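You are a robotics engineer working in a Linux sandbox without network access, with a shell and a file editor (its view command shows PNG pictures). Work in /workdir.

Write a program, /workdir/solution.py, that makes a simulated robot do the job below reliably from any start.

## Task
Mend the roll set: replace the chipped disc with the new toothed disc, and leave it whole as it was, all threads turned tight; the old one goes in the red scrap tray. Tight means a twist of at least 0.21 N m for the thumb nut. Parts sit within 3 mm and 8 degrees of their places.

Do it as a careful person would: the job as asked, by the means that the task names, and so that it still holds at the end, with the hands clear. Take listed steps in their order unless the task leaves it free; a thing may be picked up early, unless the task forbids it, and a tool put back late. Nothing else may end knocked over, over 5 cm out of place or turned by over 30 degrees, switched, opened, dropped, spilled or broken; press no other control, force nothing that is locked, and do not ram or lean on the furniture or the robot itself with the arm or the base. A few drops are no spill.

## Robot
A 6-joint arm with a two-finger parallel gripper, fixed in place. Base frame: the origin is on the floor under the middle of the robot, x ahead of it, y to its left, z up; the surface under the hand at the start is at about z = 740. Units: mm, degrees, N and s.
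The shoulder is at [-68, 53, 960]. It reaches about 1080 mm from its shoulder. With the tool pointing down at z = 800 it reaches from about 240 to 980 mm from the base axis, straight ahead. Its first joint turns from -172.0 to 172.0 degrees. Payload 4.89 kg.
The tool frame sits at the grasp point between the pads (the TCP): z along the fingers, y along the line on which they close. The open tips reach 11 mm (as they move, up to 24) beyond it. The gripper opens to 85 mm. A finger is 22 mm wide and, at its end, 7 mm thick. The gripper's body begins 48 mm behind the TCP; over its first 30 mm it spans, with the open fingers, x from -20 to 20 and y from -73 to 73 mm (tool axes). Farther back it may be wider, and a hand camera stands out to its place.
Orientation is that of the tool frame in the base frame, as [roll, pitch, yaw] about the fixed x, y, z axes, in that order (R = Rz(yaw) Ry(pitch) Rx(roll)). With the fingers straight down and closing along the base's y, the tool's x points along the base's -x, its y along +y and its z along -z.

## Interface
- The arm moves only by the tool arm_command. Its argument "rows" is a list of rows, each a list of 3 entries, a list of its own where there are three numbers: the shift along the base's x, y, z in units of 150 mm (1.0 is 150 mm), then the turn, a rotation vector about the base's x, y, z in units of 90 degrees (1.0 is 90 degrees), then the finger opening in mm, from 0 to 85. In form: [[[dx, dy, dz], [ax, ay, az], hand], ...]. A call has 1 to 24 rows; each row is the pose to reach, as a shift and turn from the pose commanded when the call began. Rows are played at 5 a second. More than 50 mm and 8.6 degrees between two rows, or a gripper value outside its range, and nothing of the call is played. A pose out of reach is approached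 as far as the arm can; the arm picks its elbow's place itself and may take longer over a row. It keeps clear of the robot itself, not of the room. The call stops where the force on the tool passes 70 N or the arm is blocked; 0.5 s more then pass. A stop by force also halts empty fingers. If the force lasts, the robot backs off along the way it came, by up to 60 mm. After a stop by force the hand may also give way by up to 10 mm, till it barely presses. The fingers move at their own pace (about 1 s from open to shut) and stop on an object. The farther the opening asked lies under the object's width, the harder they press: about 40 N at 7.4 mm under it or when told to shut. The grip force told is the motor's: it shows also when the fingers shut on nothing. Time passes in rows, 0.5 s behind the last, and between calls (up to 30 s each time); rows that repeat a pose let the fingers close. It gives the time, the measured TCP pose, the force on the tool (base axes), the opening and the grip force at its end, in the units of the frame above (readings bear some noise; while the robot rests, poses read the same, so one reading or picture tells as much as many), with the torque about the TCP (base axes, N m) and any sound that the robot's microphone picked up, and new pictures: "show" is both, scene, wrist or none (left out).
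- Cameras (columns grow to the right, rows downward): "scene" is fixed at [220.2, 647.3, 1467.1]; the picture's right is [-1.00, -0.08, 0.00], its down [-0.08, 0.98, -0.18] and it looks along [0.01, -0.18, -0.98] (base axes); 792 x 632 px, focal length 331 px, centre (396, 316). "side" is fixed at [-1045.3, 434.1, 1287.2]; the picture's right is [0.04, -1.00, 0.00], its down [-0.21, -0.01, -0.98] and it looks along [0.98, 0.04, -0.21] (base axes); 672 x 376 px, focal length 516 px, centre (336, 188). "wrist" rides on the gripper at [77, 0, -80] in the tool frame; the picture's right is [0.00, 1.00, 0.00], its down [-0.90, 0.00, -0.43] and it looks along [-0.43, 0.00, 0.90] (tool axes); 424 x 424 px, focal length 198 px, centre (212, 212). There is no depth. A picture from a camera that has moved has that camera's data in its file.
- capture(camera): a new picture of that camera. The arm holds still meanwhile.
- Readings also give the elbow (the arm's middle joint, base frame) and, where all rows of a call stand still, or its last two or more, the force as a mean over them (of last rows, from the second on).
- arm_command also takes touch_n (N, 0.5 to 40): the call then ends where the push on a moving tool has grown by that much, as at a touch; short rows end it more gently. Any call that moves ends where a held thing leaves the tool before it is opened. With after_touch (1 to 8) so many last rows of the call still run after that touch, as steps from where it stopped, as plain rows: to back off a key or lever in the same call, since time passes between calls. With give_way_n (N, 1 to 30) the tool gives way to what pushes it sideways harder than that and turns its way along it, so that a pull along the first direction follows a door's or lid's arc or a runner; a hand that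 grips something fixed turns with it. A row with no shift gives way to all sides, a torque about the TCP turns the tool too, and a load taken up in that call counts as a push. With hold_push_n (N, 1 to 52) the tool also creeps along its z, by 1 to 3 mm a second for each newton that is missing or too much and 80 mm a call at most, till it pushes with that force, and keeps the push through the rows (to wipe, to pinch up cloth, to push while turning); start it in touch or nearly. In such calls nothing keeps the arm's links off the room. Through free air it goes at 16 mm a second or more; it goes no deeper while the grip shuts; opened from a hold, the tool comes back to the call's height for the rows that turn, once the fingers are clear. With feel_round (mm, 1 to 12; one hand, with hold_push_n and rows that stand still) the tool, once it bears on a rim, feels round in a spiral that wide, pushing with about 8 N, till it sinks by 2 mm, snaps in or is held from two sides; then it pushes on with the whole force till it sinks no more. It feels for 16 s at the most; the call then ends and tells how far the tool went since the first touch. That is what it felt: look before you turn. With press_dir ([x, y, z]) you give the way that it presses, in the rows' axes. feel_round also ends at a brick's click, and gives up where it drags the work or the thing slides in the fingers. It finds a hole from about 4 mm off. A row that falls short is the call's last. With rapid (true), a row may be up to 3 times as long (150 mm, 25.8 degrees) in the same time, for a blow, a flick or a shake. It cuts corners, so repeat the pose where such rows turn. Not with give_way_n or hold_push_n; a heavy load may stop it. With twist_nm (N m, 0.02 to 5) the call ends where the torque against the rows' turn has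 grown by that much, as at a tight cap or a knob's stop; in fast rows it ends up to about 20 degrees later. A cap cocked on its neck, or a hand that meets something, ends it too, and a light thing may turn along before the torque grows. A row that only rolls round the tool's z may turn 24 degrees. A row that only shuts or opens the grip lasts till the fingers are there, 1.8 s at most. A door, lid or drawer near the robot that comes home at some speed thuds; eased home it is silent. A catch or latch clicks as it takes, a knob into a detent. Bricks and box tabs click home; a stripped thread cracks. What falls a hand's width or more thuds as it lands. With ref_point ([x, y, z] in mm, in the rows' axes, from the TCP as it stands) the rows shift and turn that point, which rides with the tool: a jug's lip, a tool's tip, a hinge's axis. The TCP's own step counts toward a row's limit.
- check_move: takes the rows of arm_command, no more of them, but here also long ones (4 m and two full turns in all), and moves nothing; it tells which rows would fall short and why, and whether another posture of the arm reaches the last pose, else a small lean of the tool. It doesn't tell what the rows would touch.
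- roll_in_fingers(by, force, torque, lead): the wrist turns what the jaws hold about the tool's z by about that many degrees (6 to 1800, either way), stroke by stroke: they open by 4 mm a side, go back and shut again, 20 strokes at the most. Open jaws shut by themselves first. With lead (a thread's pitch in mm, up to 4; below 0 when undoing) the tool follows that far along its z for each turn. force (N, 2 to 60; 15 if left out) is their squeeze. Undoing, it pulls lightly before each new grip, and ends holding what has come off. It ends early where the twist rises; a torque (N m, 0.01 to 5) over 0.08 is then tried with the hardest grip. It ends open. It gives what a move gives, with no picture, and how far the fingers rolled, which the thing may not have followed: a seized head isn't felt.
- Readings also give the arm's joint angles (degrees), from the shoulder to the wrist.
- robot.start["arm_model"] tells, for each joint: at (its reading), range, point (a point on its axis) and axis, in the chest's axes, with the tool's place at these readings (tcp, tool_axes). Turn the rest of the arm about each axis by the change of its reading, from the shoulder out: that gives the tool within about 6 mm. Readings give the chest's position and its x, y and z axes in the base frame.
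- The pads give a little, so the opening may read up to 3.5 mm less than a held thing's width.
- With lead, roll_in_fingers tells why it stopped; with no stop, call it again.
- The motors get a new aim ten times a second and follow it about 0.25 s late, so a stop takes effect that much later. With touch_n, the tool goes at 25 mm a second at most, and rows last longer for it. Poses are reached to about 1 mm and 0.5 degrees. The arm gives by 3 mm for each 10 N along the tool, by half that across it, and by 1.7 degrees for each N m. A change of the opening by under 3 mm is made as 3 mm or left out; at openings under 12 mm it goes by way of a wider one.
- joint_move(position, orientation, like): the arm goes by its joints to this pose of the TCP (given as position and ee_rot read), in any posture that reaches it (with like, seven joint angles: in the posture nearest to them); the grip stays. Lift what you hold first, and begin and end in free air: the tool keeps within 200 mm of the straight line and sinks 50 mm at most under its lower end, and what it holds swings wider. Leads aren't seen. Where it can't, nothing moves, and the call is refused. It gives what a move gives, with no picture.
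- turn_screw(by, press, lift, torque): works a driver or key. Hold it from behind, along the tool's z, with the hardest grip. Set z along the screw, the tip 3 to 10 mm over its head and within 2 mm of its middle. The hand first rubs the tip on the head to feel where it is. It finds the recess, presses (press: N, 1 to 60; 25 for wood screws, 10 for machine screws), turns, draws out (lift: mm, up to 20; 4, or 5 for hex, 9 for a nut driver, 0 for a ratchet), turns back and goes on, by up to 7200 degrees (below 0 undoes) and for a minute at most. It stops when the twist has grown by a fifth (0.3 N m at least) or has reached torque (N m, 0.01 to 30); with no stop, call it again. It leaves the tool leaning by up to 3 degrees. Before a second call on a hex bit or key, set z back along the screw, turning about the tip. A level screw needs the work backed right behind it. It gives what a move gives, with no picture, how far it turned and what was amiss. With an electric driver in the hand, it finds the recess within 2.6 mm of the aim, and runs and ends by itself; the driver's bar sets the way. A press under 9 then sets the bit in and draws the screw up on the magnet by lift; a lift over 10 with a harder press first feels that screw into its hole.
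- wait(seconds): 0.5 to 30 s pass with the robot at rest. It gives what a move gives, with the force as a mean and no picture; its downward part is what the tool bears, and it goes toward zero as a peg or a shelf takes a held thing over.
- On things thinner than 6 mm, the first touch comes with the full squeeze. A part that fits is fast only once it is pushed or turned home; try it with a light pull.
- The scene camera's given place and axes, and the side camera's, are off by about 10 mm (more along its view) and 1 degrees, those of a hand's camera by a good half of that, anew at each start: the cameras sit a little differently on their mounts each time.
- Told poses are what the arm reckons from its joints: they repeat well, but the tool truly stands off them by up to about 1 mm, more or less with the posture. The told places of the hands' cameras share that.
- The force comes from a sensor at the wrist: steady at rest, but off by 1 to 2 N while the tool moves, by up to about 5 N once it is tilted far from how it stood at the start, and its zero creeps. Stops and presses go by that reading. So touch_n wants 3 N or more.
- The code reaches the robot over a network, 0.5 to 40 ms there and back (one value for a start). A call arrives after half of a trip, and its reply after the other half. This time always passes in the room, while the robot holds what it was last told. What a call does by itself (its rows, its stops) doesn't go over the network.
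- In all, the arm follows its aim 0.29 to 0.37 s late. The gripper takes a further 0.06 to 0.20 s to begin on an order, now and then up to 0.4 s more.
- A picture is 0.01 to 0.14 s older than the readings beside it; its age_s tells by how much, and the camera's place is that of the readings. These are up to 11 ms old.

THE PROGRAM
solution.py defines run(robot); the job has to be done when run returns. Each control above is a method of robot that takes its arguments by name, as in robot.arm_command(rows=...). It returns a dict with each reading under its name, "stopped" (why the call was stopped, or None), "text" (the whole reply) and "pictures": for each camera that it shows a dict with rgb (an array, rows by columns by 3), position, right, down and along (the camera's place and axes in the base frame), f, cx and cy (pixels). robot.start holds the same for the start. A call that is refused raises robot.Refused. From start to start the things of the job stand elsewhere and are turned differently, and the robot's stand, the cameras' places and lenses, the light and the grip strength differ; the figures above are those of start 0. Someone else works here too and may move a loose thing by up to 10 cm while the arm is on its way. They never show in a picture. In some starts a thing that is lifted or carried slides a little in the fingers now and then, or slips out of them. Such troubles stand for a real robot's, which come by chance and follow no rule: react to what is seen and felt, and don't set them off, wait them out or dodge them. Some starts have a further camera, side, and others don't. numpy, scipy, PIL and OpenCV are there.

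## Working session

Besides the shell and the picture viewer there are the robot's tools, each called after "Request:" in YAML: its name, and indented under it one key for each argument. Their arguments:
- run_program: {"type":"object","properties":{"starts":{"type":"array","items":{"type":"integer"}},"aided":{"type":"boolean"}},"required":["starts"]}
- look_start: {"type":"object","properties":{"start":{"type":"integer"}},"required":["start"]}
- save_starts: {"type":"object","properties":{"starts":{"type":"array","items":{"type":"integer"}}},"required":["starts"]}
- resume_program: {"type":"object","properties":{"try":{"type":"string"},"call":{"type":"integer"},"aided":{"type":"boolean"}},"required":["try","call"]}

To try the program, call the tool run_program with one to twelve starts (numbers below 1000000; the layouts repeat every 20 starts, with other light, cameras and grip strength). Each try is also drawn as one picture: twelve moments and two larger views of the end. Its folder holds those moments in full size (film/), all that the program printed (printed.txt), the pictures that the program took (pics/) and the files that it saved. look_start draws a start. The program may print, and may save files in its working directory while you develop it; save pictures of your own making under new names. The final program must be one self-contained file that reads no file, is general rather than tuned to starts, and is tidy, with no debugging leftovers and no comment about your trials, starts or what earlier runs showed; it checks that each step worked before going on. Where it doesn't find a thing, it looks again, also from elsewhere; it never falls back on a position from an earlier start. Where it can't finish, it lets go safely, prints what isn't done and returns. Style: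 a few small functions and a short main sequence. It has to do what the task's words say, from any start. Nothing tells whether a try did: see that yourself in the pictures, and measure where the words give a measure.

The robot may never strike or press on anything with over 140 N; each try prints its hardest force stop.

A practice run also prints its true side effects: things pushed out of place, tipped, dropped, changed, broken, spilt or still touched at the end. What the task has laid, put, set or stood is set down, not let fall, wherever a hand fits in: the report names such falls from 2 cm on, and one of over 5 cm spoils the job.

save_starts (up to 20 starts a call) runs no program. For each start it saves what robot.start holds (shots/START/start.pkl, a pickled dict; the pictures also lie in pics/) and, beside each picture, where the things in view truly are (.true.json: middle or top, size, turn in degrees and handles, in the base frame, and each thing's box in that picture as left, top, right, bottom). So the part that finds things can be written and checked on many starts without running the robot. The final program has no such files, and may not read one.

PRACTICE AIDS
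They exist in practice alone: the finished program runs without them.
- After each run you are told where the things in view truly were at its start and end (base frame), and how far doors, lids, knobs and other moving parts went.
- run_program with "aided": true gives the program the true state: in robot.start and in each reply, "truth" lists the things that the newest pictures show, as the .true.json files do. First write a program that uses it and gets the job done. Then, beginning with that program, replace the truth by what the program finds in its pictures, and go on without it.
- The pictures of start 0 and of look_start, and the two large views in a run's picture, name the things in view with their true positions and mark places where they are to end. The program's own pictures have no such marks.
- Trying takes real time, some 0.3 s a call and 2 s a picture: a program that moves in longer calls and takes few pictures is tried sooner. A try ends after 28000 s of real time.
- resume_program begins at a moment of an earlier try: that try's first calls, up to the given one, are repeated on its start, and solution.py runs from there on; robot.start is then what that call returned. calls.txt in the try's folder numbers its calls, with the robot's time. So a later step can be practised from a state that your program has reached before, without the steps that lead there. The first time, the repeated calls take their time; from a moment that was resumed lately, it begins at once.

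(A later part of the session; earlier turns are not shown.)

Request:
run_program:
  starts: [7,9,15,16,17,18,19,20]
  aided: true

```text
start 7: the program ran to its end; ended at 164 s after 45 calls; force stops 0; side effects: none; picture: runs/015_start7/film.png
truly, at the start (base frame, mm): roll frame middle [509.0, 599.0, 792.0], turned -85.0 degrees; drive gear middle [507.0, 619.0, 761.0], turned -85.0 degrees; drive gear middle [510.0, 580.0, 761.0], turned -75.0 degrees; toothed disc middle [507.0, 619.0, 771.0], turned -85.0 degrees; spacing collar middle [510.0, 580.0, 771.0], turned -75.0 degrees; spacing collar middle [507.0, 619.0, 781.0], turned -85.0 degrees; toothed disc middle [351.0, 457.0, 745.0], turned -60.0 degrees; toothed disc middle [507.0, 619.0, 791.0], turned -85.0 degrees; spacing collar middle [510.0, 579.0, 791.0], turned -75.0 degrees; bearing plate middle [509.0, 599.0, 810.0], turned -85.0 degrees; hand crank middle [480.0, 617.0, 842.0], turned -85.0 degrees; thumb nut middle [503.0, 675.0, 814.0], turned -85.0 degrees; thumb nut middle [515.0, 524.0, 814.0], turned -85.0 degrees; chipped disc middle [510.0, 579.0, 781.0], turned -75.0 degrees; red scrap tray top [629.0, 388.0, 744.0], turned -48.0 degrees
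truly, at the end (base frame, mm): roll frame middle [509.0, 599.0, 792.0], turned -85.0 degrees; drive gear middle [507.0, 619.0, 761.0], turned -85.0 degrees; drive gear middle [510.0, 580.0, 761.0], turned -75.0 degrees; toothed disc middle [507.0, 619.0, 771.0], turned -85.0 degrees; spacing collar middle [510.0, 580.0, 771.0], turned -75.0 degrees; spacing collar middle [507.0, 619.0, 781.0], turned -85.0 degrees; toothed disc middle [351.0, 457.0, 745.0], turned -60.0 degrees; toothed disc middle [508.0, 619.0, 791.0], turned -85.0 degrees; spacing collar middle [510.0, 579.0, 791.0], turned -75.0 degrees; bearing plate middle [509.0, 599.0, 810.0], turned -85.0 degrees; hand crank middle [327.0, 638.0, 751.0], turned -47.0 degrees; thumb nut middle [503.0, 675.0, 814.0], turned -85.0 degrees; thumb nut middle [515.0, 524.0, 814.0], turned -85.0 degrees; chipped disc middle [510.0, 579.0, 781.0], turned -75.0 degrees; red scrap tray top [629.0, 388.0, 744.0], turned -48.0 degrees
hand crank: it slipped from the fingers; trying again
Stopped: a thing lies out of reach. Not done: park the hand crank, park the left thumb nut, park the right thumb nut, park the bearing plate, park the upper disc, park the spacing collar, scrap the chipped disc, install the new disc, install the spacing collar, install the upper disc, install the bearing plate, install the right thumb nut, install the left thumb nut, install the hand crank
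end t 164.2 cpu 112

start 9: the program ran to its end; ended at 402 s after 196 calls; force stops 0; side effects: none; picture: runs/015_start9/film.png
truly, at the start (base frame, mm): roll frame middle [539.0, 318.0, 792.0], turned -33.0 degrees; drive gear middle [522.0, 329.0, 761.0], turned -33.0 degrees; drive gear middle [556.0, 307.0, 761.0], turned -23.0 degrees; toothed disc middle [522.0, 329.0, 771.0], turned -33.0 degrees; spacing collar middle [522.0, 329.0, 781.0], turned -33.0 degrees; toothed disc middle [334.0, 546.0, 745.0], turned 77.0 degrees; toothed disc middle [522.0, 329.0, 791.0], turned -33.0 degrees; bearing plate middle [539.0, 318.0, 810.0], turned -33.0 degrees; hand crank middle [508.0, 306.0, 842.0], turned -33.0 degrees; thumb nut middle [475.0, 359.0, 814.0], turned -33.0 degrees; thumb nut middle [603.0, 277.0, 814.0], turned -33.0 degrees; chipped disc middle [556.0, 307.0, 781.0], turned -23.0 degrees; red scrap tray top [683.0, 436.0, 744.0], turned -46.0 degrees; scrap tray middle [683.0, 436.0, 752.0], turned -46.0 degrees
truly, at the end (base frame, mm): roll frame middle [539.0, 318.0, 792.0], turned -33.0 degrees; drive gear middle [522.0, 329.0, 761.0], turned -33.0 degrees; drive gear middle [556.0, 307.0, 761.0], turned -23.0 degrees; toothed disc middle [522.0, 329.0, 771.0], turned -33.0 degrees; spacing collar middle [522.0, 329.0, 781.0], turned -33.0 degrees; toothed disc middle [334.0, 546.0, 745.0], turned 77.0 degrees; toothed disc middle [522.0, 329.0, 791.0], turned -33.0 degrees; bearing plate middle [539.0, 318.0, 810.0], turned -33.0 degrees; hand crank middle [484.0, 519.0, 760.0], turned -39.0 degrees; thumb nut middle [431.0, 358.0, 751.0], turned -86.0 degrees; thumb nut middle [603.0, 277.0, 814.0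], turned -33.0 degrees; chipped disc middle [556.0, 307.0, 781.0], turned -23.0 degrees; red scrap tray top [683.0, 436.0, 744.0], turned -46.0 degrees; scrap tray middle [683.0, 436.0, 752.0], turned -46.0 degrees
left thumb nut: it slipped from the fingers; trying again
left thumb nut: it slipped from the fingers; trying again
left thumb nut: it does not lie square in the fingers; trying again
left thumb nut: it does not lie square in the fingers; trying again
left thumb nut: it does not lie square in the fingers; trying again
left thumb nut: it does not lie square in the fingers; trying again
left thumb nut: the fingers met something on their way down; trying again
left thumb nut: it does not lie square in the fingers; trying again
Stopped: the left thumb nut could not be moved. Not done: park the left thumb nut, park the right thumb nut, park the bearing plate, park the upper disc, park the spacing collar, scrap the chipped disc, install the new disc, install the spacing collar, install the upper disc, install the bearing plate, install the right thumb nut, install the left thumb nut, install the hand crank
end t 402.2 cpu 66

start 15: the program ran to its end; ended at 513 s after 293 calls; force stops 0; side effects: none; picture: runs/015_start15/film.png
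truly, at the start (base frame, mm): roll frame middle [448.0, 651.0, 792.0], turned -63.0 degrees; drive gear middle [439.0, 669.0, 761.0], turned -63.0 degrees; drive gear middle [457.0, 633.0, 761.0], turned -53.0 degrees; toothed disc middle [439.0, 669.0, 771.0], turned -63.0 degrees; spacing collar middle [439.0, 669.0, 781.0], turned -63.0 degrees; toothed disc middle [259.0, 801.0, 745.0], turned 178.0 degrees; toothed disc middle [439.0, 669.0, 791.0], turned -63.0 degrees; bearing plate middle [448.0, 651.0, 810.0], turned -63.0 degrees; hand crank middle [414.0, 656.0, 842.0], turned -63.0 degrees; thumb nut middle [413.0, 719.0, 814.0], turned -63.0 degrees; thumb nut middle [482.0, 583.0, 814.0], turned -63.0 degrees; chipped disc middle [457.0, 633.0, 781.0], turned -53.0 degrees; red scrap tray top [559.0, 350.0, 744.0], turned -82.0 degrees; scrap tray middle [559.0, 350.0, 752.0], turned -82.0 degrees
truly, at the end (base frame, mm): roll frame middle [448.0, 651.0, 792.0], turned -63.0 degrees; drive gear middle [439.0, 669.0, 761.0], turned -63.0 degrees; drive gear middle [457.0, 633.0, 761.0], turned -53.0 degrees; toothed disc middle [439.0, 669.0, 771.0], turned -63.0 degrees; spacing collar middle [439.0, 669.0, 781.0], turned -63.0 degrees; toothed disc middle [259.0, 801.0, 745.0], turned 178.0 degrees; toothed disc middle [439.0, 669.0, 791.0], turned -63.0 degrees; bearing plate middle [448.0, 651.0, 810.0], turned -63.0 degrees; hand crank middle [289.0, 526.0, 760.0], turned -23.0 degrees; thumb nut middle [300.0, 650.0, 747.0], turned -127.0 degrees; thumb nut middle [67.0, 189.0, 53.0], turned 160.0 degrees; chipped disc middle [457.0, 633.0, 781.0], turned -53.0 degrees; leaflet middle [609.0, 775.0, 873.0], turned -42.0 degrees; scrap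 tray middle [559.0, 350.0, 752.0], turned -82.0 degrees
right thumb nut: it slipped from the fingers; trying again
right thumb nut: the right thumb nut is not seen from close by; trying again
right thumb nut: the right thumb nut is not seen from close by; trying again
right thumb nut: the right thumb nut is not seen from close by; trying again
right thumb nut: the right thumb nut is not seen from close by; trying again
right thumb nut: the right thumb nut is not seen from close by; trying again
right thumb nut: the right thumb nut is not seen from close by; trying again
right thumb nut: the right thumb nut is not seen from close by; trying again
Stopped: the right thumb nut could not be moved. Not done: park the right thumb nut, park the bearing plate, park the upper disc, park the spacing collar, scrap the chipped disc, install the new disc, install the spacing collar, install the upper disc, install the bearing plate, install the right thumb nut, install the left thumb nut, install the hand crank
end t 512.8 cpu 88

start 16: the program ran to its end; ended at 417 s after 221 calls; force stops 0; side effects: none; picture: runs/015_start16/film.png
truly, at the start (base frame, mm): roll frame middle [672.0, 192.0, 792.0], turned -89.0 degrees; drive gear middle [671.0, 212.0, 761.0], turned -89.0 degrees; drive gear middle [672.0, 172.0, 761.0], turned -79.0 degrees; toothed disc middle [671.0, 212.0, 771.0], turned -89.0 degrees; toothed disc middle [524.0, 231.0, 745.0], turned -179.0 degrees; toothed disc middle [671.0, 212.0, 791.0], turned -89.0 degrees; bearing plate middle [672.0, 192.0, 810.0], turned -89.0 degrees; hand crank middle [644.0, 212.0, 842.0], turned -89.0 degrees; thumb nut middle [671.0, 268.0, 814.0], turned -89.0 degrees; thumb nut middle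 [672.0, 116.0, 814.0], turned -89.0 degrees; chipped disc middle [672.0, 172.0, 781.0], turned -79.0 degrees; red scrap tray top [555.0, -8.0, 744.0], turned -113.0 degrees; scrap tray middle [555.0, -8.0, 752.0], turned -113.0 degrees
truly, at the end (base frame, mm): roll frame middle [672.0, 192.0, 792.0], turned -89.0 degrees; drive gear middle [671.0, 212.0, 761.0], turned -89.0 degrees; drive gear middle [672.0, 172.0, 761.0], turned -79.0 degrees; toothed disc middle [671.0, 212.0, 771.0], turned -89.0 degrees; toothed disc middle [524.0, 231.0, 745.0], turned -179.0 degrees; toothed disc middle [671.0, 212.0, 791.0], turned -89.0 degrees; bearing plate middle [671.0, 192.0, 810.0], turned -89.0 degrees; hand crank middle [530.0, 384.0, 760.0], turned -51.0 degrees; thumb nut middle [470.0, 140.0, 747.0], turned -112.0 degrees; thumb nut middle [733.0, 103.0, 747.0], turned -94.0 degrees; chipped disc middle [672.0, 172.0, 781.0], turned -79.0 degrees; red scrap tray top [555.0, -8.0, 744.0], turned -113.0 degrees; leaflet middle [850.0, 283.0, 873.0], turned -88.0 degrees; scrap tray middle [555.0, -8.0, 752.0], turned -113.0 degrees
left thumb nut: it slipped from the fingers; trying again
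right thumb nut: it slipped from the fingers; trying again
right thumb nut: the fingers met something on their way down; trying again
right thumb nut: the fingers met something on their way down; trying again
right thumb nut: the fingers met something on their way down; trying again
right thumb nut: it does not lie square in the fingers; trying again
right thumb nut: it does not lie square in the fingers; trying again
right thumb nut: it does not lie square in the fingers; trying again
right thumb nut: the fingers met something on their way down; trying again
Stopped: the right thumb nut could not be moved. Not done: park the right thumb nut, park the bearing plate, park the upper disc, park the spacing collar, scrap the chipped disc, install the new disc, install the spacing collar, install the upper disc, install the bearing plate, install the right thumb nut, install the left thumb nut, install the hand crank
end t 417.3 cpu 70

start 17: the program ran to its end; ended at 1056 s after 630 calls; force stops 0; side effects: none; picture: runs/015_start17/film.png
truly, at the start (base frame, mm): roll frame middle [436.0, 426.0, 792.0], turned 13.0 degrees; drive gear middle [416.0, 422.0, 761.0], turned 13.0 degrees; drive gear middle [455.0, 431.0, 761.0], turned 23.0 degrees; toothed disc middle [416.0, 422.0, 771.0], turned 13.0 degrees; toothed disc middle [351.0, 615.0, 745.0], turned 138.0 degrees; toothed disc middle [416.0, 422.0, 791.0], turned 13.0 degrees; bearing plate middle [436.0, 426.0, 810.0], turned 13.0 degrees; hand crank middle [423.0, 395.0, 842.0], turned 13.0 degrees; thumb nut middle [362.0, 409.0, 814.0], turned 13.0 degrees; thumb nut middle [510.0, 444.0, 814.0], turned 13.0 degrees; chipped disc middle [455.0, 431.0, 781.0], turned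 23.0 degrees; red scrap tray top [568.0, 270.0, 744.0], turned -75.0 degrees; scrap tray middle [568.0, 270.0, 752.0], turned -75.0 degrees
truly, at the end (base frame, mm): roll frame middle [436.0, 426.0, 792.0], turned 13.0 degrees; drive gear middle [416.0, 422.0, 761.0], turned 13.0 degrees; toothed disc middle [416.0, 422.0, 771.0], turned 13.0 degrees; spacing collar middle [416.0, 422.0, 781.0], turned 13.0 degrees; toothed disc middle [455.0, 431.0, 781.0], turned 143.0 degrees; toothed disc middle [650.0, 90.0, 745.0], turned 128.0 degrees; spacing collar middle [333.0, 540.0, 754.0], turned -172.0 degrees; bearing plate middle [40.0, 551.0, 753.0], turned -88.0 degrees; hand crank middle [203.0, 485.0, 760.0], turned -15.0 degrees; thumb nut middle [410.0, 290.0, 747.0], turned -66.0 degrees; thumb nut middle [450.0, 560.0, 747.0], turned -16.0 degrees; chipped disc middle [568.0, 270.0, 749.0], turned 28.0 degrees; red scrap tray top [568.0, 270.0, 744.0], turned -75.0 degrees
hand crank: it slipped from the fingers; trying again
right thumb nut: it slipped from the fingers; trying again
upper disc: it slipped from the fingers; trying again
upper disc: it slipped from the fingers; trying again
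upper disc: it slipped from the fingers; trying again
new disc: it is no longer where it was; trying again
new disc: it slipped from the fingers; trying again
new disc: it has slid in the fingers; trying again
spacing collar: the spacing collar is not seen from close by; trying again
spacing collar: it slipped from the fingers; trying again
spacing collar: the spacing collar is not seen from close by; trying again
spacing collar: the spacing collar is not seen from close by; trying again
spacing collar: the spacing collar is not seen from close by; trying again
spacing collar: the spacing collar is not seen from close by; trying again
spacing collar: the spacing collar is not seen from close by; trying again
spacing collar: the spacing collar is not seen from close by; trying again
Stopped: the spacing collar could not be moved. Not done: install the spacing collar, install the upper disc, install the bearing plate, install the right thumb nut, install the left thumb nut, install the hand crank
end t 1055.8 cpu 116

start 18: the program ran to its end; ended at 505 s after 190 calls; force stops 0; side effects: none; picture: runs/015_start18/film.png
truly, at the start (base frame, mm): roll frame middle [580.0, 448.0, 792.0], turned -5.0 degrees; drive gear middle [560.0, 450.0, 761.0], turned -5.0 degrees; drive gear middle [600.0, 446.0, 761.0], turned 5.0 degrees; toothed disc middle [560.0, 450.0, 771.0], turned -5.0 degrees; spacing collar middle [600.0, 446.0, 771.0], turned 5.0 degrees; spacing collar middle [560.0, 450.0, 781.0], turned -5.0 degrees; toothed disc middle [480.0, 598.0, 745.0], turned -113.0 degrees; toothed disc middle [560.0, 450.0, 791.0], turned -5.0 degrees; spacing collar middle [600.0, 446.0, 791.0], turned 5.0 degrees; bearing plate middle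 [580.0, 448.0, 810.0], turned -5.0 degrees; hand crank middle [558.0, 422.0, 842.0], turned -5.0 degrees; thumb nut middle [505.0, 455.0, 814.0], turned -5.0 degrees; thumb nut middle [656.0, 441.0, 814.0], turned -5.0 degrees; chipped disc middle [600.0, 446.0, 781.0], turned 5.0 degrees; red scrap tray top [727.0, 295.0, 744.0], turned -27.0 degrees; scrap tray middle [727.0, 295.0, 752.0], turned -27.0 degrees
truly, at the end (base frame, mm): roll frame middle [580.0, 448.0, 792.0], turned -5.0 degrees; drive gear middle [560.0, 450.0, 761.0], turned -5.0 degrees; drive gear middle [600.0, 446.0, 761.0], turned 5.0 degrees; toothed disc middle [560.0, 450.0, 771.0], turned -5.0 degrees; spacing collar middle [600.0, 446.0, 771.0], turned 5.0 degrees; spacing collar middle [560.0, 450.0, 781.0], turned -5.0 degrees; toothed disc middle [480.0, 598.0, 745.0], turned -113.0 degrees; toothed disc middle [560.0, 450.0, 791.0], turned -5.0 degrees; spacing collar middle [600.0, 446.0, 791.0], turned 5.0 degrees; bearing plate middle [580.0, 448.0, 810.0], turned -5.0 degrees; hand crank middle [395.0, 559.0, 751.0], turned 97.0 degrees; thumb nut middle [505.0, 455.0, 814.0], turned -5.0 degrees; thumb nut middle [656.0, 441.0, 814.0], turned -5.0 degrees; chipped disc middle [600.0, 446.0, 781.0], turned 5.0 degrees; red scrap tray top [727.0, 295.0, 744.0], turned -27.0 degrees; leaflet middle [704.0, 666.0, 873.0], turned -42.0 degrees
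hand crank: it slipped from the fingers; trying again
hand crank: the hand crank is not seen from close by; trying again
hand crank: the hand crank is not seen from close by; trying again
hand crank: the hand crank is not seen from close by; trying again
hand crank: the hand crank is not seen from close by; trying again
hand crank: the hand crank is not seen from close by; trying again
hand crank: the hand crank is not seen from close by; trying again
hand crank: the hand crank is not seen from close by; trying again
Stopped: the hand crank could not be moved. Not done: park the hand crank, park the left thumb nut, park the right thumb nut, park the bearing plate, park the upper disc, park the spacing collar, scrap the chipped disc, install the new disc, install the spacing collar, install the upper disc, install the bearing plate, install the right thumb nut, install the left thumb nut, install the hand crank
end t 505.1 cpu 236

start 19: the program ran to its end; ended at 288 s after 131 calls; force stops 0; side effects: none; picture: runs/015_start19/film.png
truly, at the start (base frame, mm): roll frame middle [474.0, 377.0, 792.0], turned -128.0 degrees; drive gear middle [486.0, 393.0, 761.0], turned -128.0 degrees; drive gear middle [462.0, 361.0, 761.0], turned -118.0 degrees; toothed disc middle [486.0, 393.0, 771.0], turned -128.0 degrees; toothed disc middle [341.0, 619.0, 745.0], turned -32.0 degrees; toothed disc middle [486.0, 393.0, 791.0], turned -128.0 degrees; bearing plate middle [474.0, 377.0, 810.0], turned -128.0 degrees; hand crank middle [465.0, 409.0, 842.0], turned -128.0 degrees; thumb nut middle [520.0, 437.0, 814.0], turned -128.0 degrees; thumb nut middle [428.0, 316.0, 814.0], turned -128.0 degrees; chipped disc middle [462.0, 361.0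, 781.0], turned -118.0 degrees; red scrap tray top [762.0, 365.0, 744.0], turned -15.0 degrees
truly, at the end (base frame, mm): roll frame middle [474.0, 377.0, 792.0], turned -128.0 degrees; drive gear middle [486.0, 393.0, 761.0], turned -128.0 degrees; drive gear middle [462.0, 361.0, 761.0], turned -118.0 degrees; toothed disc middle [486.0, 393.0, 771.0], turned -128.0 degrees; toothed disc middle [341.0, 619.0, 745.0], turned -32.0 degrees; toothed disc middle [486.0, 393.0, 791.0], turned -128.0 degrees; bearing plate middle [474.0, 377.0, 810.0], turned -128.0 degrees; hand crank middle [376.0, 451.0, 751.0], turned -122.0 degrees; thumb nut middle [520.0, 437.0, 814.0], turned -128.0 degrees; thumb nut middle [428.0, 316.0, 814.0], turned -128.0 degrees; chipped disc middle [462.0, 361.0, 781.0], turned -118.0 degrees; red scrap tray top [762.0, 365.0, 744.0], turned -15.0 degrees; leaflet middle [531.0, 719.0, 873.0], turned -30.0 degrees
hand crank: it slipped from the fingers; trying again
hand crank: it slipped from the fingers; trying again
hand crank: it is no longer where it was; trying again
hand crank: it is no longer where it was; trying again
hand crank: the fingers did not close on it; trying again
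hand crank: the fingers did not close on it; trying again
hand crank: the fingers did not close on it; trying again
hand crank: the fingers did not close on it; trying again
Stopped: the hand crank could not be moved. Not done: park the hand crank, park the left thumb nut, park the right thumb nut, park the bearing plate, park the upper disc, park the spacing collar, scrap the chipped disc, install the new disc, install the spacing collar, install the upper disc, install the bearing plate, install the right thumb nut, install the left thumb nut, install the hand crank
end t 287.7 cpu 126

start 20: the program ran to its end; ended at 434 s after 220 calls; force stops 0; side effects: none; picture: runs/015_start20/film.png
truly, at the start (base frame, mm): roll frame middle [584.0, 381.0, 792.0], turned -14.0 degrees; drive gear middle [565.0, 386.0, 761.0], turned -14.0 degrees; toothed disc middle [565.0, 386.0, 771.0], turned -14.0 degrees; toothed disc middle [649.0, 651.0, 745.0], turned -56.0 degrees; toothed disc middle [565.0, 386.0, 791.0], turned -14.0 degrees; bearing plate middle [584.0, 381.0, 810.0], turned -14.0 degrees; hand crank middle [558.0, 360.0, 842.0], turned -14.0 degrees; thumb nut middle [511.0, 400.0, 814.0], turned -14.0 degrees; thumb nut middle [658.0, 362.0, 814.0], turned -14.0 degrees; chipped disc middle [604.0, 376.0, 781.0], turned -4.0 degrees; red scrap tray top [802.0, 464.0, 744.0], turned -19.0 degrees
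truly, at the end (base frame, mm): roll frame middle [584.0, 381.0, 792.0], turned -14.0 degrees; drive gear middle [565.0, 386.0, 761.0], turned -14.0 degrees; toothed disc middle [565.0, 386.0, 771.0], turned -14.0 degrees; toothed disc middle [649.0, 651.0, 745.0], turned -56.0 degrees; toothed disc middle [565.0, 386.0, 791.0], turned -14.0 degrees; bearing plate middle [584.0, 381.0, 810.0], turned -14.0 degrees; hand crank middle [346.0, 418.0, 760.0], turned -33.0 degrees; thumb nut middle [580.0, 520.0, 747.0], turned -78.0 degrees; thumb nut middle [367.0, 432.0, 765.0], turned -5.0 degrees; chipped disc middle [604.0, 376.0, 781.0], turned -4.0 degrees; red scrap tray top [802.0, 464.0, 744.0], turned -19.0 degrees
hand crank: it slipped from the fingers; trying again
hand crank: it slipped from the fingers; trying again
right thumb nut: it slipped from the fingers; trying again
right thumb nut: it is no longer where it was; trying again
right thumb nut: it is no longer where it was; trying again
right thumb nut: it is no longer where it was; trying again
right thumb nut: it is no longer where it was; trying again
right thumb nut: it is no longer where it was; trying again
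right thumb nut: it is no longer where it was; trying again
right thumb nut: it is no longer where it was; trying again
Stopped: the right thumb nut could not be moved. Not done: park the right thumb nut, park the bearing plate, park the upper disc, park the spacing collar, scrap the chipped disc, install the new disc, install the spacing collar, install the upper disc, install the bearing plate, install the right thumb nut, install the left thumb nut, install the hand crank
end t 434.4 cpu 72
```

```bash
cd /workdir; ls; cat dev/p1_vision.py
```

```text
dev
pics
runs
shots
solution.py
start0
v
from contextlib import suppress
from dataclasses import dataclass

import cv2
import numpy as np
from scipy import ndimage
from scipy.spatial import ConvexHull
from scipy.spatial.transform import Rotation

inv = np.linalg.inv
norm = np.linalg.norm

TABLE = 740.0
FLAT = (0, 1, 5)


# ---------------------------------------------------------------- geometry

def rigid(x=0.0, y=0.0, z=0.0, rx=0.0, ry=0.0, rz=0.0):
    """A 4x4 pose from a shift (mm) and a rotation vector (degrees)."""
    pose = np.eye(4)
    pose[:3, :3] = cv2.Rodrigues(np.radians([rx, ry, rz]))[0]
    pose[:3, 3] = x, y, z
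    return pose


def apply(pose, points):
    return np.asarray(points, float) @ pose[:3, :3].T + pose[:3, 3]


def turn_of(pose):
    return Rotation.from_matrix(pose[:3, :3]).as_rotvec(degrees=True)


def yaw_of(pose):
    return np.degrees(np.arctan2(pose[1, 0], pose[0, 0]))


def wrap(angle, period=360):
    return (angle + period / 2) % period - period / 2


def apart(a, b):
    return norm(a[:2, 3] - b[:2, 3])


def polar(radius, degrees):
    angle = np.radians(degrees)
    return np.stack([radius * np.cos(angle), radius * np.sin(angle)], -1)


def circle(diameter, x=0):
    return polar(diameter / 2, np.arange(0, 360, 10)) + [x, 0]


def hexagon(flats, x=0, turn=0):
    return polar(flats / 3 ** 0.5, np.arange(30, 390, 60) + turn) + [x, 0]


def box(length, width, x=0, corner=0):
    corners = np.array([[1, 1], [-1, 1], [-1, -1], [1, -1]]) * [length / 2 - corner, width / 2 - corner] + [x, 0]
    if not corner:
        return corners
    return np.vstack([c + polar(corner, np.arange(0, 91, 30) + 90 * i) for i, c in enumerate(corners)])


def trace(outline, z, top):
    """Rows of (point, direction, top) about 1.2 mm apart on an outline."""
    rows = []
    for a, b in zip(outline, np.roll(outline, -1, 0)):
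        count = max(1, round(norm(b - a) / 1.2))
        rows += [[*(a + (b - a) * (i + 0.5) / count), z, *((b - a) / norm(b - a)), 0, top] for i in range(count)]
    return rows


def solid(corners):
    """The planes that bound the convex hull of some corners."""
    return np.unique(ConvexHull(corners).equations.round(5), axis=0)


def column(outline, low, high):
    return solid([[x, y, z] for x, y in outline for z in (low, high)])


class Shape:
    """A body of upright prisms, each (outline, bottom, top, bores...), as edge points and convex solids."""

    def __init__(self, *prisms):
        self.prisms = prisms
        edges = np.array([row for outline, low, high, *bores in prisms for line in (outline, *bores)
                          for row in trace(line, low, 0) + trace(line, high, 1)])
        self.points, self.directions, self.top = edges[:, :3], edges[:, 3:6], edges[:, 6] > 0
        self.solids = [[column(outline, low, high)] + [column(bore, low - 1, high + 1) for bore in bores]
                       for outline, low, high, *bores in prisms]
        self.radius = norm(self.points[:, :2], axis=1).max()

    def placed(self, pose):
        """The prisms, shifted and turned about the vertical."""
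        def shifted(outline):
            return outline @ pose[:2, :2].T + pose[:2, 3]
        return [(shifted(outline), low + pose[2, 3], high + pose[2, 3], *map(shifted, bores))
                for outline, low, high, *bores in self.prisms]


def hidden(points, eye, solids, slack):
    """Which points the solids (each a hull and its bores, all thinner by slack) hide from the eye."""
    def span(planes, shrink):
        near = points @ planes[:, :3].T + planes[:, 3] + shrink
        far = planes[:, :3] @ eye + planes[:, 3] + shrink
        cut = near / np.where(near == far, 1e-9, near - far)
        return np.where(near >= far, cut, 0).max(1).clip(0), np.where(near < far, cut, 1).min(1).clip(None, 1)
    result = np.zeros(len(points), bool)
    for hull, *bores in solids:
        enter, leave = span(hull, slack)
        blocked = enter < leave
        for bore in bores:
            first, last = span(bore, -slack)
            blocked &= (first > enter) | (last < leave)
        result |= blocked
    return result


# ---------------------------------------------------------------- vision

def told_pose(picture):
    return np.vstack([np.transpose([picture[key] for key in ('right', 'down', 'along', 'position')]), [0, 0, 0, 1]])


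def hand_solids(opening):
    """The gripper's body, pads and links in the tool frame."""
    gap = opening / 2
    tip = np.interp(opening, [28, 40, 48, 60, 85], [23.8, 22.5, 21.4, 18.9, 10.8])
    solids = [[column(box(76, 80), -75, -52)]]
    for side in (-1, 1):
        link = (gap, tip - 38), (gap + 30, tip - 38), (12, -60), (73, -60)
        solids += [[column(box(22, 8) + [0, side * (gap + 4)], tip - 40, tip)],
                   [solid([[x, side * y, z] for x in (-19, 19) for y, z in link])]]
    return solids


class View:
    """A picture of the hand camera, the camera's pose and the solids that stand in its way."""

    def __init__(self, picture, tool, mount, opening, balance):
        self.rgb = (picture['rgb'] * balance).astype(np.float32)
        self.focal, self.centre = picture['f'], np.array([picture['cx'], picture['cy']]) - 0.5
        self.tool, self.camera = tool, tool @ mount
        self.screens = [(self.tool, hand_solids(opening))]

    def project(self, points, shift=np.eye(4)):
        local = apply(inv(self.camera @ shift), points)
        return self.centre + self.focal * local[..., :2] / np.maximum(local[..., 2:], 1)

    def sees(self, points, margin=0.5):
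        pixels = self.project(points)
        seen = ((pixels > 4) & (pixels < np.array(self.rgb.shape[1::-1]) - 5)).all(-1)
        for pose, solids in self.screens:
            seen[seen] = ~hidden(apply(inv(pose), points[seen]), apply(inv(pose), self.camera[:3, 3]), solids, -margin)
        return seen

    def colours(self, pixels):
        x, y = np.moveaxis(pixels.astype(np.float32), -1, 0)
        return cv2.remap(self.rgb, x, y, cv2.INTER_CUBIC, borderMode=cv2.BORDER_REPLICATE).clip(0)

    def flat(self, grid, z):
        """The picture as it falls on a grid of (x, y) at one height."""
        return self.colours(self.project(np.dstack([grid, np.full(grid.shape[:2], z)])))

    def sees_flat(self, grid, z):
        return self.sees(np.dstack([grid, np.full(grid.shape[:2], z)]), 4)


def match_edges(view, shape, pose, reach):
    """Pairs the visible edge points with the sharpest colour step up to reach pixels across them.

    Returns the points, the steps' pixels, the ways across and how distinct each step is (0 to 1).
    """
    seen = view.sees(apply(pose, shape.points))
    seen[seen] = ~hidden(shape.points[seen], apply(inv(pose), view.camera[:3, 3]), shape.solids, 0.2)
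    points = shape.points[seen]
    if not len(points):
        return points, np.zeros((0, 2)), np.zeros((0, 2)), np.zeros(0)
    pixels = view.project(apply(pose, points))
    along = view.project(apply(pose, points + 0.5 * shape.directions[seen])) - pixels
    along /= norm(along, axis=1, keepdims=True) + 1e-9
    across = along[:, ::-1] * [1, -1]
    steps = np.arange(-reach - 0.5, reach + 0.6, 0.5)
    line = pixels[:, None] + steps[:, None] * across[:, None]

    def slope(way):
        return norm(view.colours(line + 0.6 * way[:, None]) - view.colours(line - 0.6 * way[:, None]), axis=2)
    sharp = slope(across)
    peak = (sharp[:, 1:-1] >= sharp[:, :-2]) & (sharp[:, 1:-1] > sharp[:, 2:])
    contrast = ((sharp - slope(along)).clip(0) / (4 + 0.08 * view.colours(line).mean(2)))[:, 1:-1] * peak
    rows, best = np.arange(len(points)), (contrast * np.exp(-2 * (steps[1:-1] / reach) ** 2)).argmax(1)
    before, at, after = (sharp[rows, best + i] for i in range(3))
    offset = steps[best + 1] + (0.25 * (after - before) / np.maximum(2 * at - before - after, 1e-3)).clip(-0.5, 0.5)
    return points, pixels + offset[:, None] * across, across, 1 - 1 / (1 + contrast[rows, best] ** 2)


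def adjust(pose, views, matches, spread, free, cameras=False):
    """Moves a pose about its free axes, and the cameras if asked, so that matched edges meet.

    Returns the pose and the share of edge points that then lie on a distinct edge.
    """
    weights = np.concatenate([match[3] for match in matches])
    if len(weights) < 30:
        return pose, 0.0
    axes = np.eye(12)[[*free, *(range(6, 12) if cameras else ())]]

    def misses(change):
        moved, shift = pose @ rigid(*change[:6]), rigid(*change[6:])
        return np.concatenate([((view.project(apply(moved, points), shift) - found) * across).sum(1)
                               for view, (points, found, across, _) in zip(views, matches)])
    change = np.zeros(12)
    miss = misses(change)
    slopes = np.array([misses(0.01 * axis) - miss for axis in axes]) / 0.01
    for _ in range(6):
        trusted = slopes * weights / (1 + (miss / spread) ** 2)
        change -= np.linalg.solve(trusted @ slopes.T + 0.02 * np.eye(len(axes)), trusted @ miss) @ axes
        miss = misses(change)
    for view in views:
        view.camera = view.camera @ rigid(*change[6:])
    return pose @ rigid(*change[:6]), float(np.mean(weights * (abs(miss) < 0.8)))


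def fit(shape, pose, views, free=FLAT, reaches=(4, 3, 2, 1.5, 1.5), cameras=False):
    """Settles a shape on its edges in the views. Returns the pose and how well it fits (0 to 1)."""
    for reach in reaches:
        matches = [match_edges(view, shape, pose, reach) for view in views]
        pose, quality = adjust(pose, views, matches, 0.3 * reach, free, cameras)
    return pose, quality


def quality_of(result):
    return result[1]


def bore_yaw(view, centre):
    """The direction of a hexagonal bore's flats, from the edges round the centre of its rim."""
    axis = np.arange(-11, 11.1, 0.5)
    grid = np.dstack(np.meshgrid(axis, axis))
    along_y, along_x = np.gradient(view.flat(grid + centre[:2], centre[2]).mean(2))
    slope = (along_x + 1j * along_y)[norm(grid, axis=2) < 10.5]
    return np.degrees(np.angle((slope ** 6 / (abs(slope) ** 5 + 1e-6)).sum())) / 6


def edge_field(image, seen):
    """The edges of an image as two channels: their doubled angle, with a length of up to 1."""
    image = cv2.GaussianBlur(image, (0, 0), 0.7)
    slope = (cv2.Sobel(image, -1, 1, 0) + 1j * cv2.Sobel(image, -1, 0, 1)) / 8
    field = seen * (slope ** 2).sum(2) / ((abs(slope) ** 2).sum(2) + (3 + 0.05 * image.mean(2)) ** 2)
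    return np.dstack([field.real, field.imag]).astype(np.float32)


def edge_pattern(points, directions, half):
    """What edge_field shows for edge points, given in pixels from the middle of a square."""
    pattern = np.zeros((2 * half + 1, 2 * half + 1), complex)
    x, y = (points.T + half).round().astype(int)
    np.add.at(pattern, (y, x), 1j * directions[:, 0] - directions[:, 1])
    pattern = ndimage.gaussian_filter(pattern, 0.9)
    pattern = pattern ** 2 / (abs(pattern) + 1e-9)
    return np.dstack([pattern.real, pattern.imag]).astype(np.float32)


def scan(view, shape, period, level, centre, radius, count=6):
    """The likeliest poses of a shape that stands on a level within a radius of a centre."""
    step = max((view.camera[2, 3] - level) / view.focal, shape.radius / 35, 0.9)
    half, reach = int(shape.radius / step) + 3, int(radius / step)
    axis = step * np.arange(-reach - half, reach + half + 1)
    grid = np.dstack(np.meshgrid(axis, axis)) + centre
    top = shape.top & ~hidden(shape.points, np.array([0, 0, 1e4]), shape.solids, 0.2)
    heights = shape.points[:, 2]
    layers = [(top & (heights == z), level + z) for z in np.unique(heights[top])]
    layers = [(rows, z) for rows, z in layers if rows.sum() > 0.05 * top.sum()]
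    fields = [edge_field(view.flat(grid, z), view.sees_flat(grid, z)) for _, z in layers]
    yaws = np.arange(0, period, np.degrees(1.8 * step / shape.radius))
    scores = np.zeros((len(yaws), 2 * reach + 1, 2 * reach + 1), np.float32)
    for score, yaw in zip(scores, yaws):
        turn = rigid(rz=yaw)
        for (rows, _), field in zip(layers, fields):
            pattern = edge_pattern(apply(turn, shape.points[rows])[:, :2] / step, apply(turn, shape.directions[rows]), half)
            score += cv2.matchTemplate(field, pattern, cv2.TM_CCORR)
    best = scores.max(0)
    peaks = np.argwhere((best == ndimage.maximum_filter(best, half)) & (best > 0.4 * best.max()))
    peaks = sorted(peaks, key=lambda peak: -best[tuple(peak)])[:count]
    return [rigid(*grid[y + half, x + half], level, rz=yaws[scores[:, y, x].argmax()]) for y, x in peaks]
```

```bash
cd /workdir; cat dev/p2_things.py
```

```text
def chroma(rgb):
    """Redness and yellowness as one complex number that doesn't depend on brightness."""
    logs = np.log(rgb + 4)
    return logs[..., 0] - logs[..., 1] + 1j * (logs[..., 1] - logs[..., 2])


# ---------------------------------------------------------------- the things

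@dataclass(eq=False)
class Kind:
    shape: Shape
    period: float        # it looks the same after this turn
    face: list           # points on its upper face
    colour: tuple        # that face's chroma, and how far it may be off
    width: float = 0     # between the fingers, which close along its y
    height: float = 0    # of the TCP over its bottom when it is gripped
    twins: tuple = (0,)  # turns after which it looks nearly the same, or the same but for its bore
    fair: float = 0.55   # the least fit that counts, as a share of the best that the camera gives


@dataclass(eq=False)
class Thing:
    name: str
    kind: Kind
    seat: np.ndarray = None  # its place in the frame
    entry: float = 0         # the height in the frame at which it clears its shafts or studs
    seated: bool = True
    pose: np.ndarray = None


def ring(radius, z):
    return [[x, y, z] for x, y in circle(2 * radius)]


TEETH = np.vstack([polar(np.array([20.1, 24.1, 24.1, 20.1]), tooth + np.array([-9, -4, 4, 9]))
                   for tooth in range(0, 360, 30)])
BORE = hexagon(14.4)
STUDS, SHAFTS = (-76, 76), (-20, 20)
STEEL, BLUE, BRASS = (0, 0.25), (-0.2 - 0.15j, 0.55), (0.1 + 0.8j, 0.58)
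RED, RUST = (0.7 + 0.05j, 0.45), (0.6 + 0.55j, 0.5)

DISC = Kind(Shape((TEETH, 0, 10, BORE)), 60, ring(14, 10), STEEL, 48, 23, (0, 30))
CHIPPED = Kind(DISC.shape, 60, DISC.face, RUST, 48, 23, (0, 30))
COLLAR = Kind(Shape((circle(28), 0, 10, BORE)), 60, ring(11, 10), STEEL, 28, 25.3, range(0, 60, 2))
NUT = Kind(Shape((circle(30), 3, 14, circle(8))), 30, ring(9, 14), BRASS, 29.5, 25.5)
PLATE = Kind(Shape((box(184, 40), 0, 10, *[circle(8.2, x) for x in STUDS], *[circle(16.5, x) for x in SHAFTS]),
                   *[(circle(28.2, x), 10, 26, circle(16.5, x)) for x in SHAFTS]),
             180, [[x, y, 10] for x in (-60, -50, 50, 60) for y in (-12, 0, 12)], BLUE, 40, 24, fair=0.45)
CRANK = Kind(Shape((circle(27), 0, 18, hexagon(14.4, turn=30)), (box(56, 15.2, 38.3), 0, 5), (circle(16.4, 58), 6, 37)),
             360, ring(11, 18), RED, 27, 29)
TRAY = Kind(Shape((box(130, 100, corner=12), 2, 24, box(122, 92, corner=9))), 180, ring(38, 4), RED, fair=0.45)
BARE_FRAME = [(box(198.6, 89), 0, 14.8), (hexagon(10, -20), 16, 104), (hexagon(10, 20, 10), 16, 82),
              *[(circle(16, x), 16, 57) for x in STUDS], *[(circle(6.3, x), 57, 80) for x in STUDS],
              *DISC.shape.placed(rigid(-20, 0, 26)), *COLLAR.shape.placed(rigid(-20, 0, 36)),
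              *COLLAR.shape.placed(rigid(20, 0, 26, rz=10))]
FRAME_FACE = [[x, y, 16] for x in range(-90, 91, 15) for y in (-35, 35)]


def frame_kind(parts):
    """The frame with those parts that sit on it."""
    prisms = [prism for part in parts if part.seated for prism in part.kind.shape.placed(part.seat)]
    return Kind(Shape(*BARE_FRAME, *prisms), 360, FRAME_FACE, BLUE, twins=(0, 180), fair=0.42)


def looks_like(view, kind, pose):
    """Whether enough of a thing's upper face is in view, and has its colour or glints."""
    face = apply(pose, kind.face)
    seen = view.sees(face)
    if seen.mean() < 0.25:
        return False
    rgb = np.median(view.colours(view.project(face[seen])[None])[0], 0)
    return rgb.min() > 200 or abs(chroma(rgb) - kind.colour[0]) < kind.colour[1]


class Table:
    """A map of where the pictures have shown the bare table top."""
    CELL = 5
    AXIS = np.arange(-1300, 1300, CELL)
    GRID = np.dstack(np.meshgrid(AXIS, AXIS))

    def __init__(self):
        self.tint = None
        self.bare = np.zeros(self.GRID.shape[:2], bool)
        self.room = self.depth = np.zeros(self.bare.shape)

    def add(self, view):
        tints = chroma(cv2.blur(view.flat(self.GRID, TABLE), (2, 2)))
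        away = norm(self.GRID - view.camera[:2, 3], axis=2)
        seen = away < 800
        seen[seen] = view.sees_flat(self.GRID[seen][None], TABLE)[0]
        if self.tint is None:
            below = tints[seen & (away < 280)]
            self.tint = complex(np.median(below.real), np.median(below.imag))
        ratio = tints / self.tint
        self.bare |= ndimage.binary_opening(seen & (ratio.real > 0.65) & (abs(np.angle(ratio)) < 0.4), iterations=2)
        self.room = ndimage.distance_transform_edt(self.bare) * self.CELL
        labels, _ = ndimage.label(self.room > 15)
        top = np.argwhere(labels == labels.flat[self.room.argmax()])[:, ::-1].astype(np.int32)
        outline = cv2.fillConvexPoly(np.zeros(self.bare.shape, np.uint8), cv2.convexHull(top), 1)
        self.depth = ndimage.distance_transform_edt(outline) * self.CELL

    def read(self, layer, points):
        """A layer's values at points: room is the way to anything that isn't bare, depth that to the table's edge."""
        cells = ((np.asarray(points)[..., :2] - self.AXIS[0]) / self.CELL).round().astype(int).clip(0, len(self.AXIS) - 1)
        return layer[cells[..., 1], cells[..., 0]]

    def margin(self, points):
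        """How far the hand and the wrist's housing stay inside the table's edge with the tool over points."""
        heading = shoulder_angle(points)
        housing = points - polar(100, heading) + polar(225, heading - 90)
        return np.minimum(self.read(self.depth, points) - 100, self.read(self.depth, housing) - 30)


# ---------------------------------------------------------------- the arm

TRAVEL, SURVEY = 900.0, 1130.0
ARM_AXIS = np.array([60.0, 0.0])
ROLL_LIMIT = 160
DOWN = rigid(rx=180)
HAND_CAMERA = rigid(77, 0, -80) @ rigid(ry=-25.48) @ rigid(rz=90)


class Setback(Exception):
    """A step went wrong in a way that a new try may mend."""


class Stuck(Exception):
    """The job can't be finished."""


def bearing(points):
    return np.degrees(np.arctan2(points[..., 1] - ARM_AXIS[1], points[..., 0] - ARM_AXIS[0]))


def shoulder_angle(points):
    return bearing(points) - np.degrees(np.arcsin(133 / norm(points - ARM_AXIS, axis=-1).clip(200)))


def upright(point, z, yaw=None):
    """The tool pointing down; its camera stands towards yaw, or else towards the robot."""
    return rigid(point[0], point[1], z, rz=bearing(point) + 180 if yaw is None else yaw) @ DOWN


def raised(pose, by):
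    return rigid(z=by) @ pose


def at_height(pose, z):
    return raised(pose, z - pose[2, 3])


def wrist_roll(pose):
    """The angle of the last joint at a pose of the tool."""
    return wrap(shoulder_angle(pose[:2, 3]) - yaw_of(pose) + 180)


def in_reach(pose):
    """Whether upper arm and forearm span the way from the shoulder to the wrist."""
    wrist = apply(pose, [0, 0, -242])
    return np.hypot((norm(wrist[:2] - ARM_AXIS) ** 2 - 133 ** 2) ** 0.5 - 100, wrist[2] - 960) < 803


class Arm:
    def __init__(self, robot):
        self.robot, self.reading = robot, robot.start
        self.aim, self.opening = self.measured(), 85.0
        self.mount, self.camera_offsets = HAND_CAMERA, []
        self.part = self.hold = None  # what is held, and its pose in the tool frame
        gripper_grey = np.median(robot.start['pictures']['wrist']['rgb'][-35:, 170:250], (0, 1)) + 4
        self.balance = gripper_grey.mean() / gripper_grey

    def measured(self):
        pose = rigid(*self.reading['position'])
        pose[:3, :3] = Rotation.from_euler('xyz', self.reading['ee_rot'], degrees=True).as_matrix()
        return pose

    def row(self, pose):
        return [((pose - self.aim)[:3, 3] / 150).tolist(), (turn_of(pose @ inv(self.aim)) / 90).tolist(), self.opening]

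    def play(self, poses, **options):
        """Goes through poses in one call. Returns why the call stopped, if it did."""
        self.reading = self.robot.arm_command(rows=[self.row(pose) for pose in poses], **options)
        stopped = self.reading['stopped']
        self.aim = self.measured() if stopped or 'hold_push_n' in options else poses[-1]
        if self.part and abs(self.reading['width'] - self.part.kind.width) > 5:
            part, self.part = self.part, None
            part.pose = rigid(*self.aim[:2, 3], TABLE, rz=yaw_of(self.aim @ self.hold))
            raise Setback('it slipped from the fingers')
        return stopped

    def path(self, goal, step):
        """A straight way to a goal that keeps the last joint within its range."""
        start = self.aim
        spin = wrap(yaw_of(goal) - yaw_of(start))
        spin += 360 * round((self.reading['joint angles'][-1] - spin - wrist_roll(goal)) / 360)
        shift, tilt = (goal - start)[:3, 3], turn_of(inv(start) @ rigid(rz=-spin) @ goal)
        count = int(max(norm(shift) / step, (abs(spin) + norm(tilt)) / 8)) + 1
        poses = []
        for share in np.arange(1, count + 1) / count:
            pose = rigid(rz=share * spin) @ start @ rigid(0, 0, 0, *(share * tilt))
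            pose[:3, 3] = start[:3, 3] + share * shift
            poses.append(pose)
        return poses

    def follow(self, poses, **options):
        for first in range(0, len(poses), 20):
            stopped = self.play(poses[first:first + 20], **options)
            if stopped:
                return stopped

    def move(self, goal, step=45):
        stopped = self.follow(self.path(goal, step))
        if stopped:
            raise (Stuck if 'blocked' in stopped else Setback)(f'the arm met something on its way ({stopped})')
        error = (self.measured() - goal)[:3, 3], turn_of(self.measured() @ inv(goal))
        self.aim = rigid(0, 0, 0, *(0.25 * error[1])) @ goal
        self.aim[:3, 3] = goal[:3, 3] + 0.25 * error[0]

    def lower(self, goal, force=5, step=2.5):
        """Goes down to a goal or to a touch. Returns the height that was left."""
        if self.follow(self.path(goal, step), touch_n=force):
            self.aim = at_height(goal, self.aim[2, 3])
        return self.reading['position'][2] - goal[2, 3]

    def travel(self, goal):
        """Rises clear of the work before it goes over to a goal."""
        height = max(TRAVEL, min(goal[2, 3], self.aim[2, 3]))
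        if self.aim[2, 3] < height - 5:
            self.move(at_height(self.aim, height), 20)
        self.move(at_height(goal, max(height, goal[2, 3])))
        if goal[2, 3] < height - 1:
            self.move(goal)

    def grip(self, opening):
        self.opening = float(opening)
        self.play([self.aim])

    def close_on(self, part):
        self.grip(part.kind.width - 10)
        if abs(self.reading['width'] - part.kind.width) > 3.5:
            raise Setback('the fingers did not close on it')

    def release(self, part):
        self.part = None
        self.grip(part.kind.width + 11)

    def spin(self, degrees, rise=0.0, **options):
        """Rolls the tool about its axis, anticlockwise as seen from above. Returns why it stopped, if it did."""
        shares = np.linspace(0, 1, int(abs(degrees) / 23) + 2)[1:]
        axis, start = -self.aim[:3, 2], self.aim
        rows = [[(axis * share * rise / 150).tolist(), (axis * share * degrees / 90).tolist(), self.opening] for share in shares]
        before = self.reading['joint angles'][-1]
        self.reading = self.robot.arm_command(rows=rows, **options)
        share = (before - self.reading['joint angles'][-1]) / degrees if self.reading['stopped'] else 1
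        self.aim = start @ rigid(z=-share * rise, rz=-share * degrees)
        return self.reading['stopped']

    def look(self):
        picture = self.robot.capture(camera='wrist')['pictures']['wrist']
        tool = told_pose(picture) @ inv(HAND_CAMERA)
        self.camera_offsets.append(tool[:3, 3] - self.reading['position'])
        tool[:3, 3] -= np.median(self.camera_offsets[-12:], 0)
        view = View(picture, tool, self.mount, self.reading['width'], self.balance)
        if self.part:
            view.screens.append((view.tool @ self.hold, self.part.kind.shape.solids))
        return view
```

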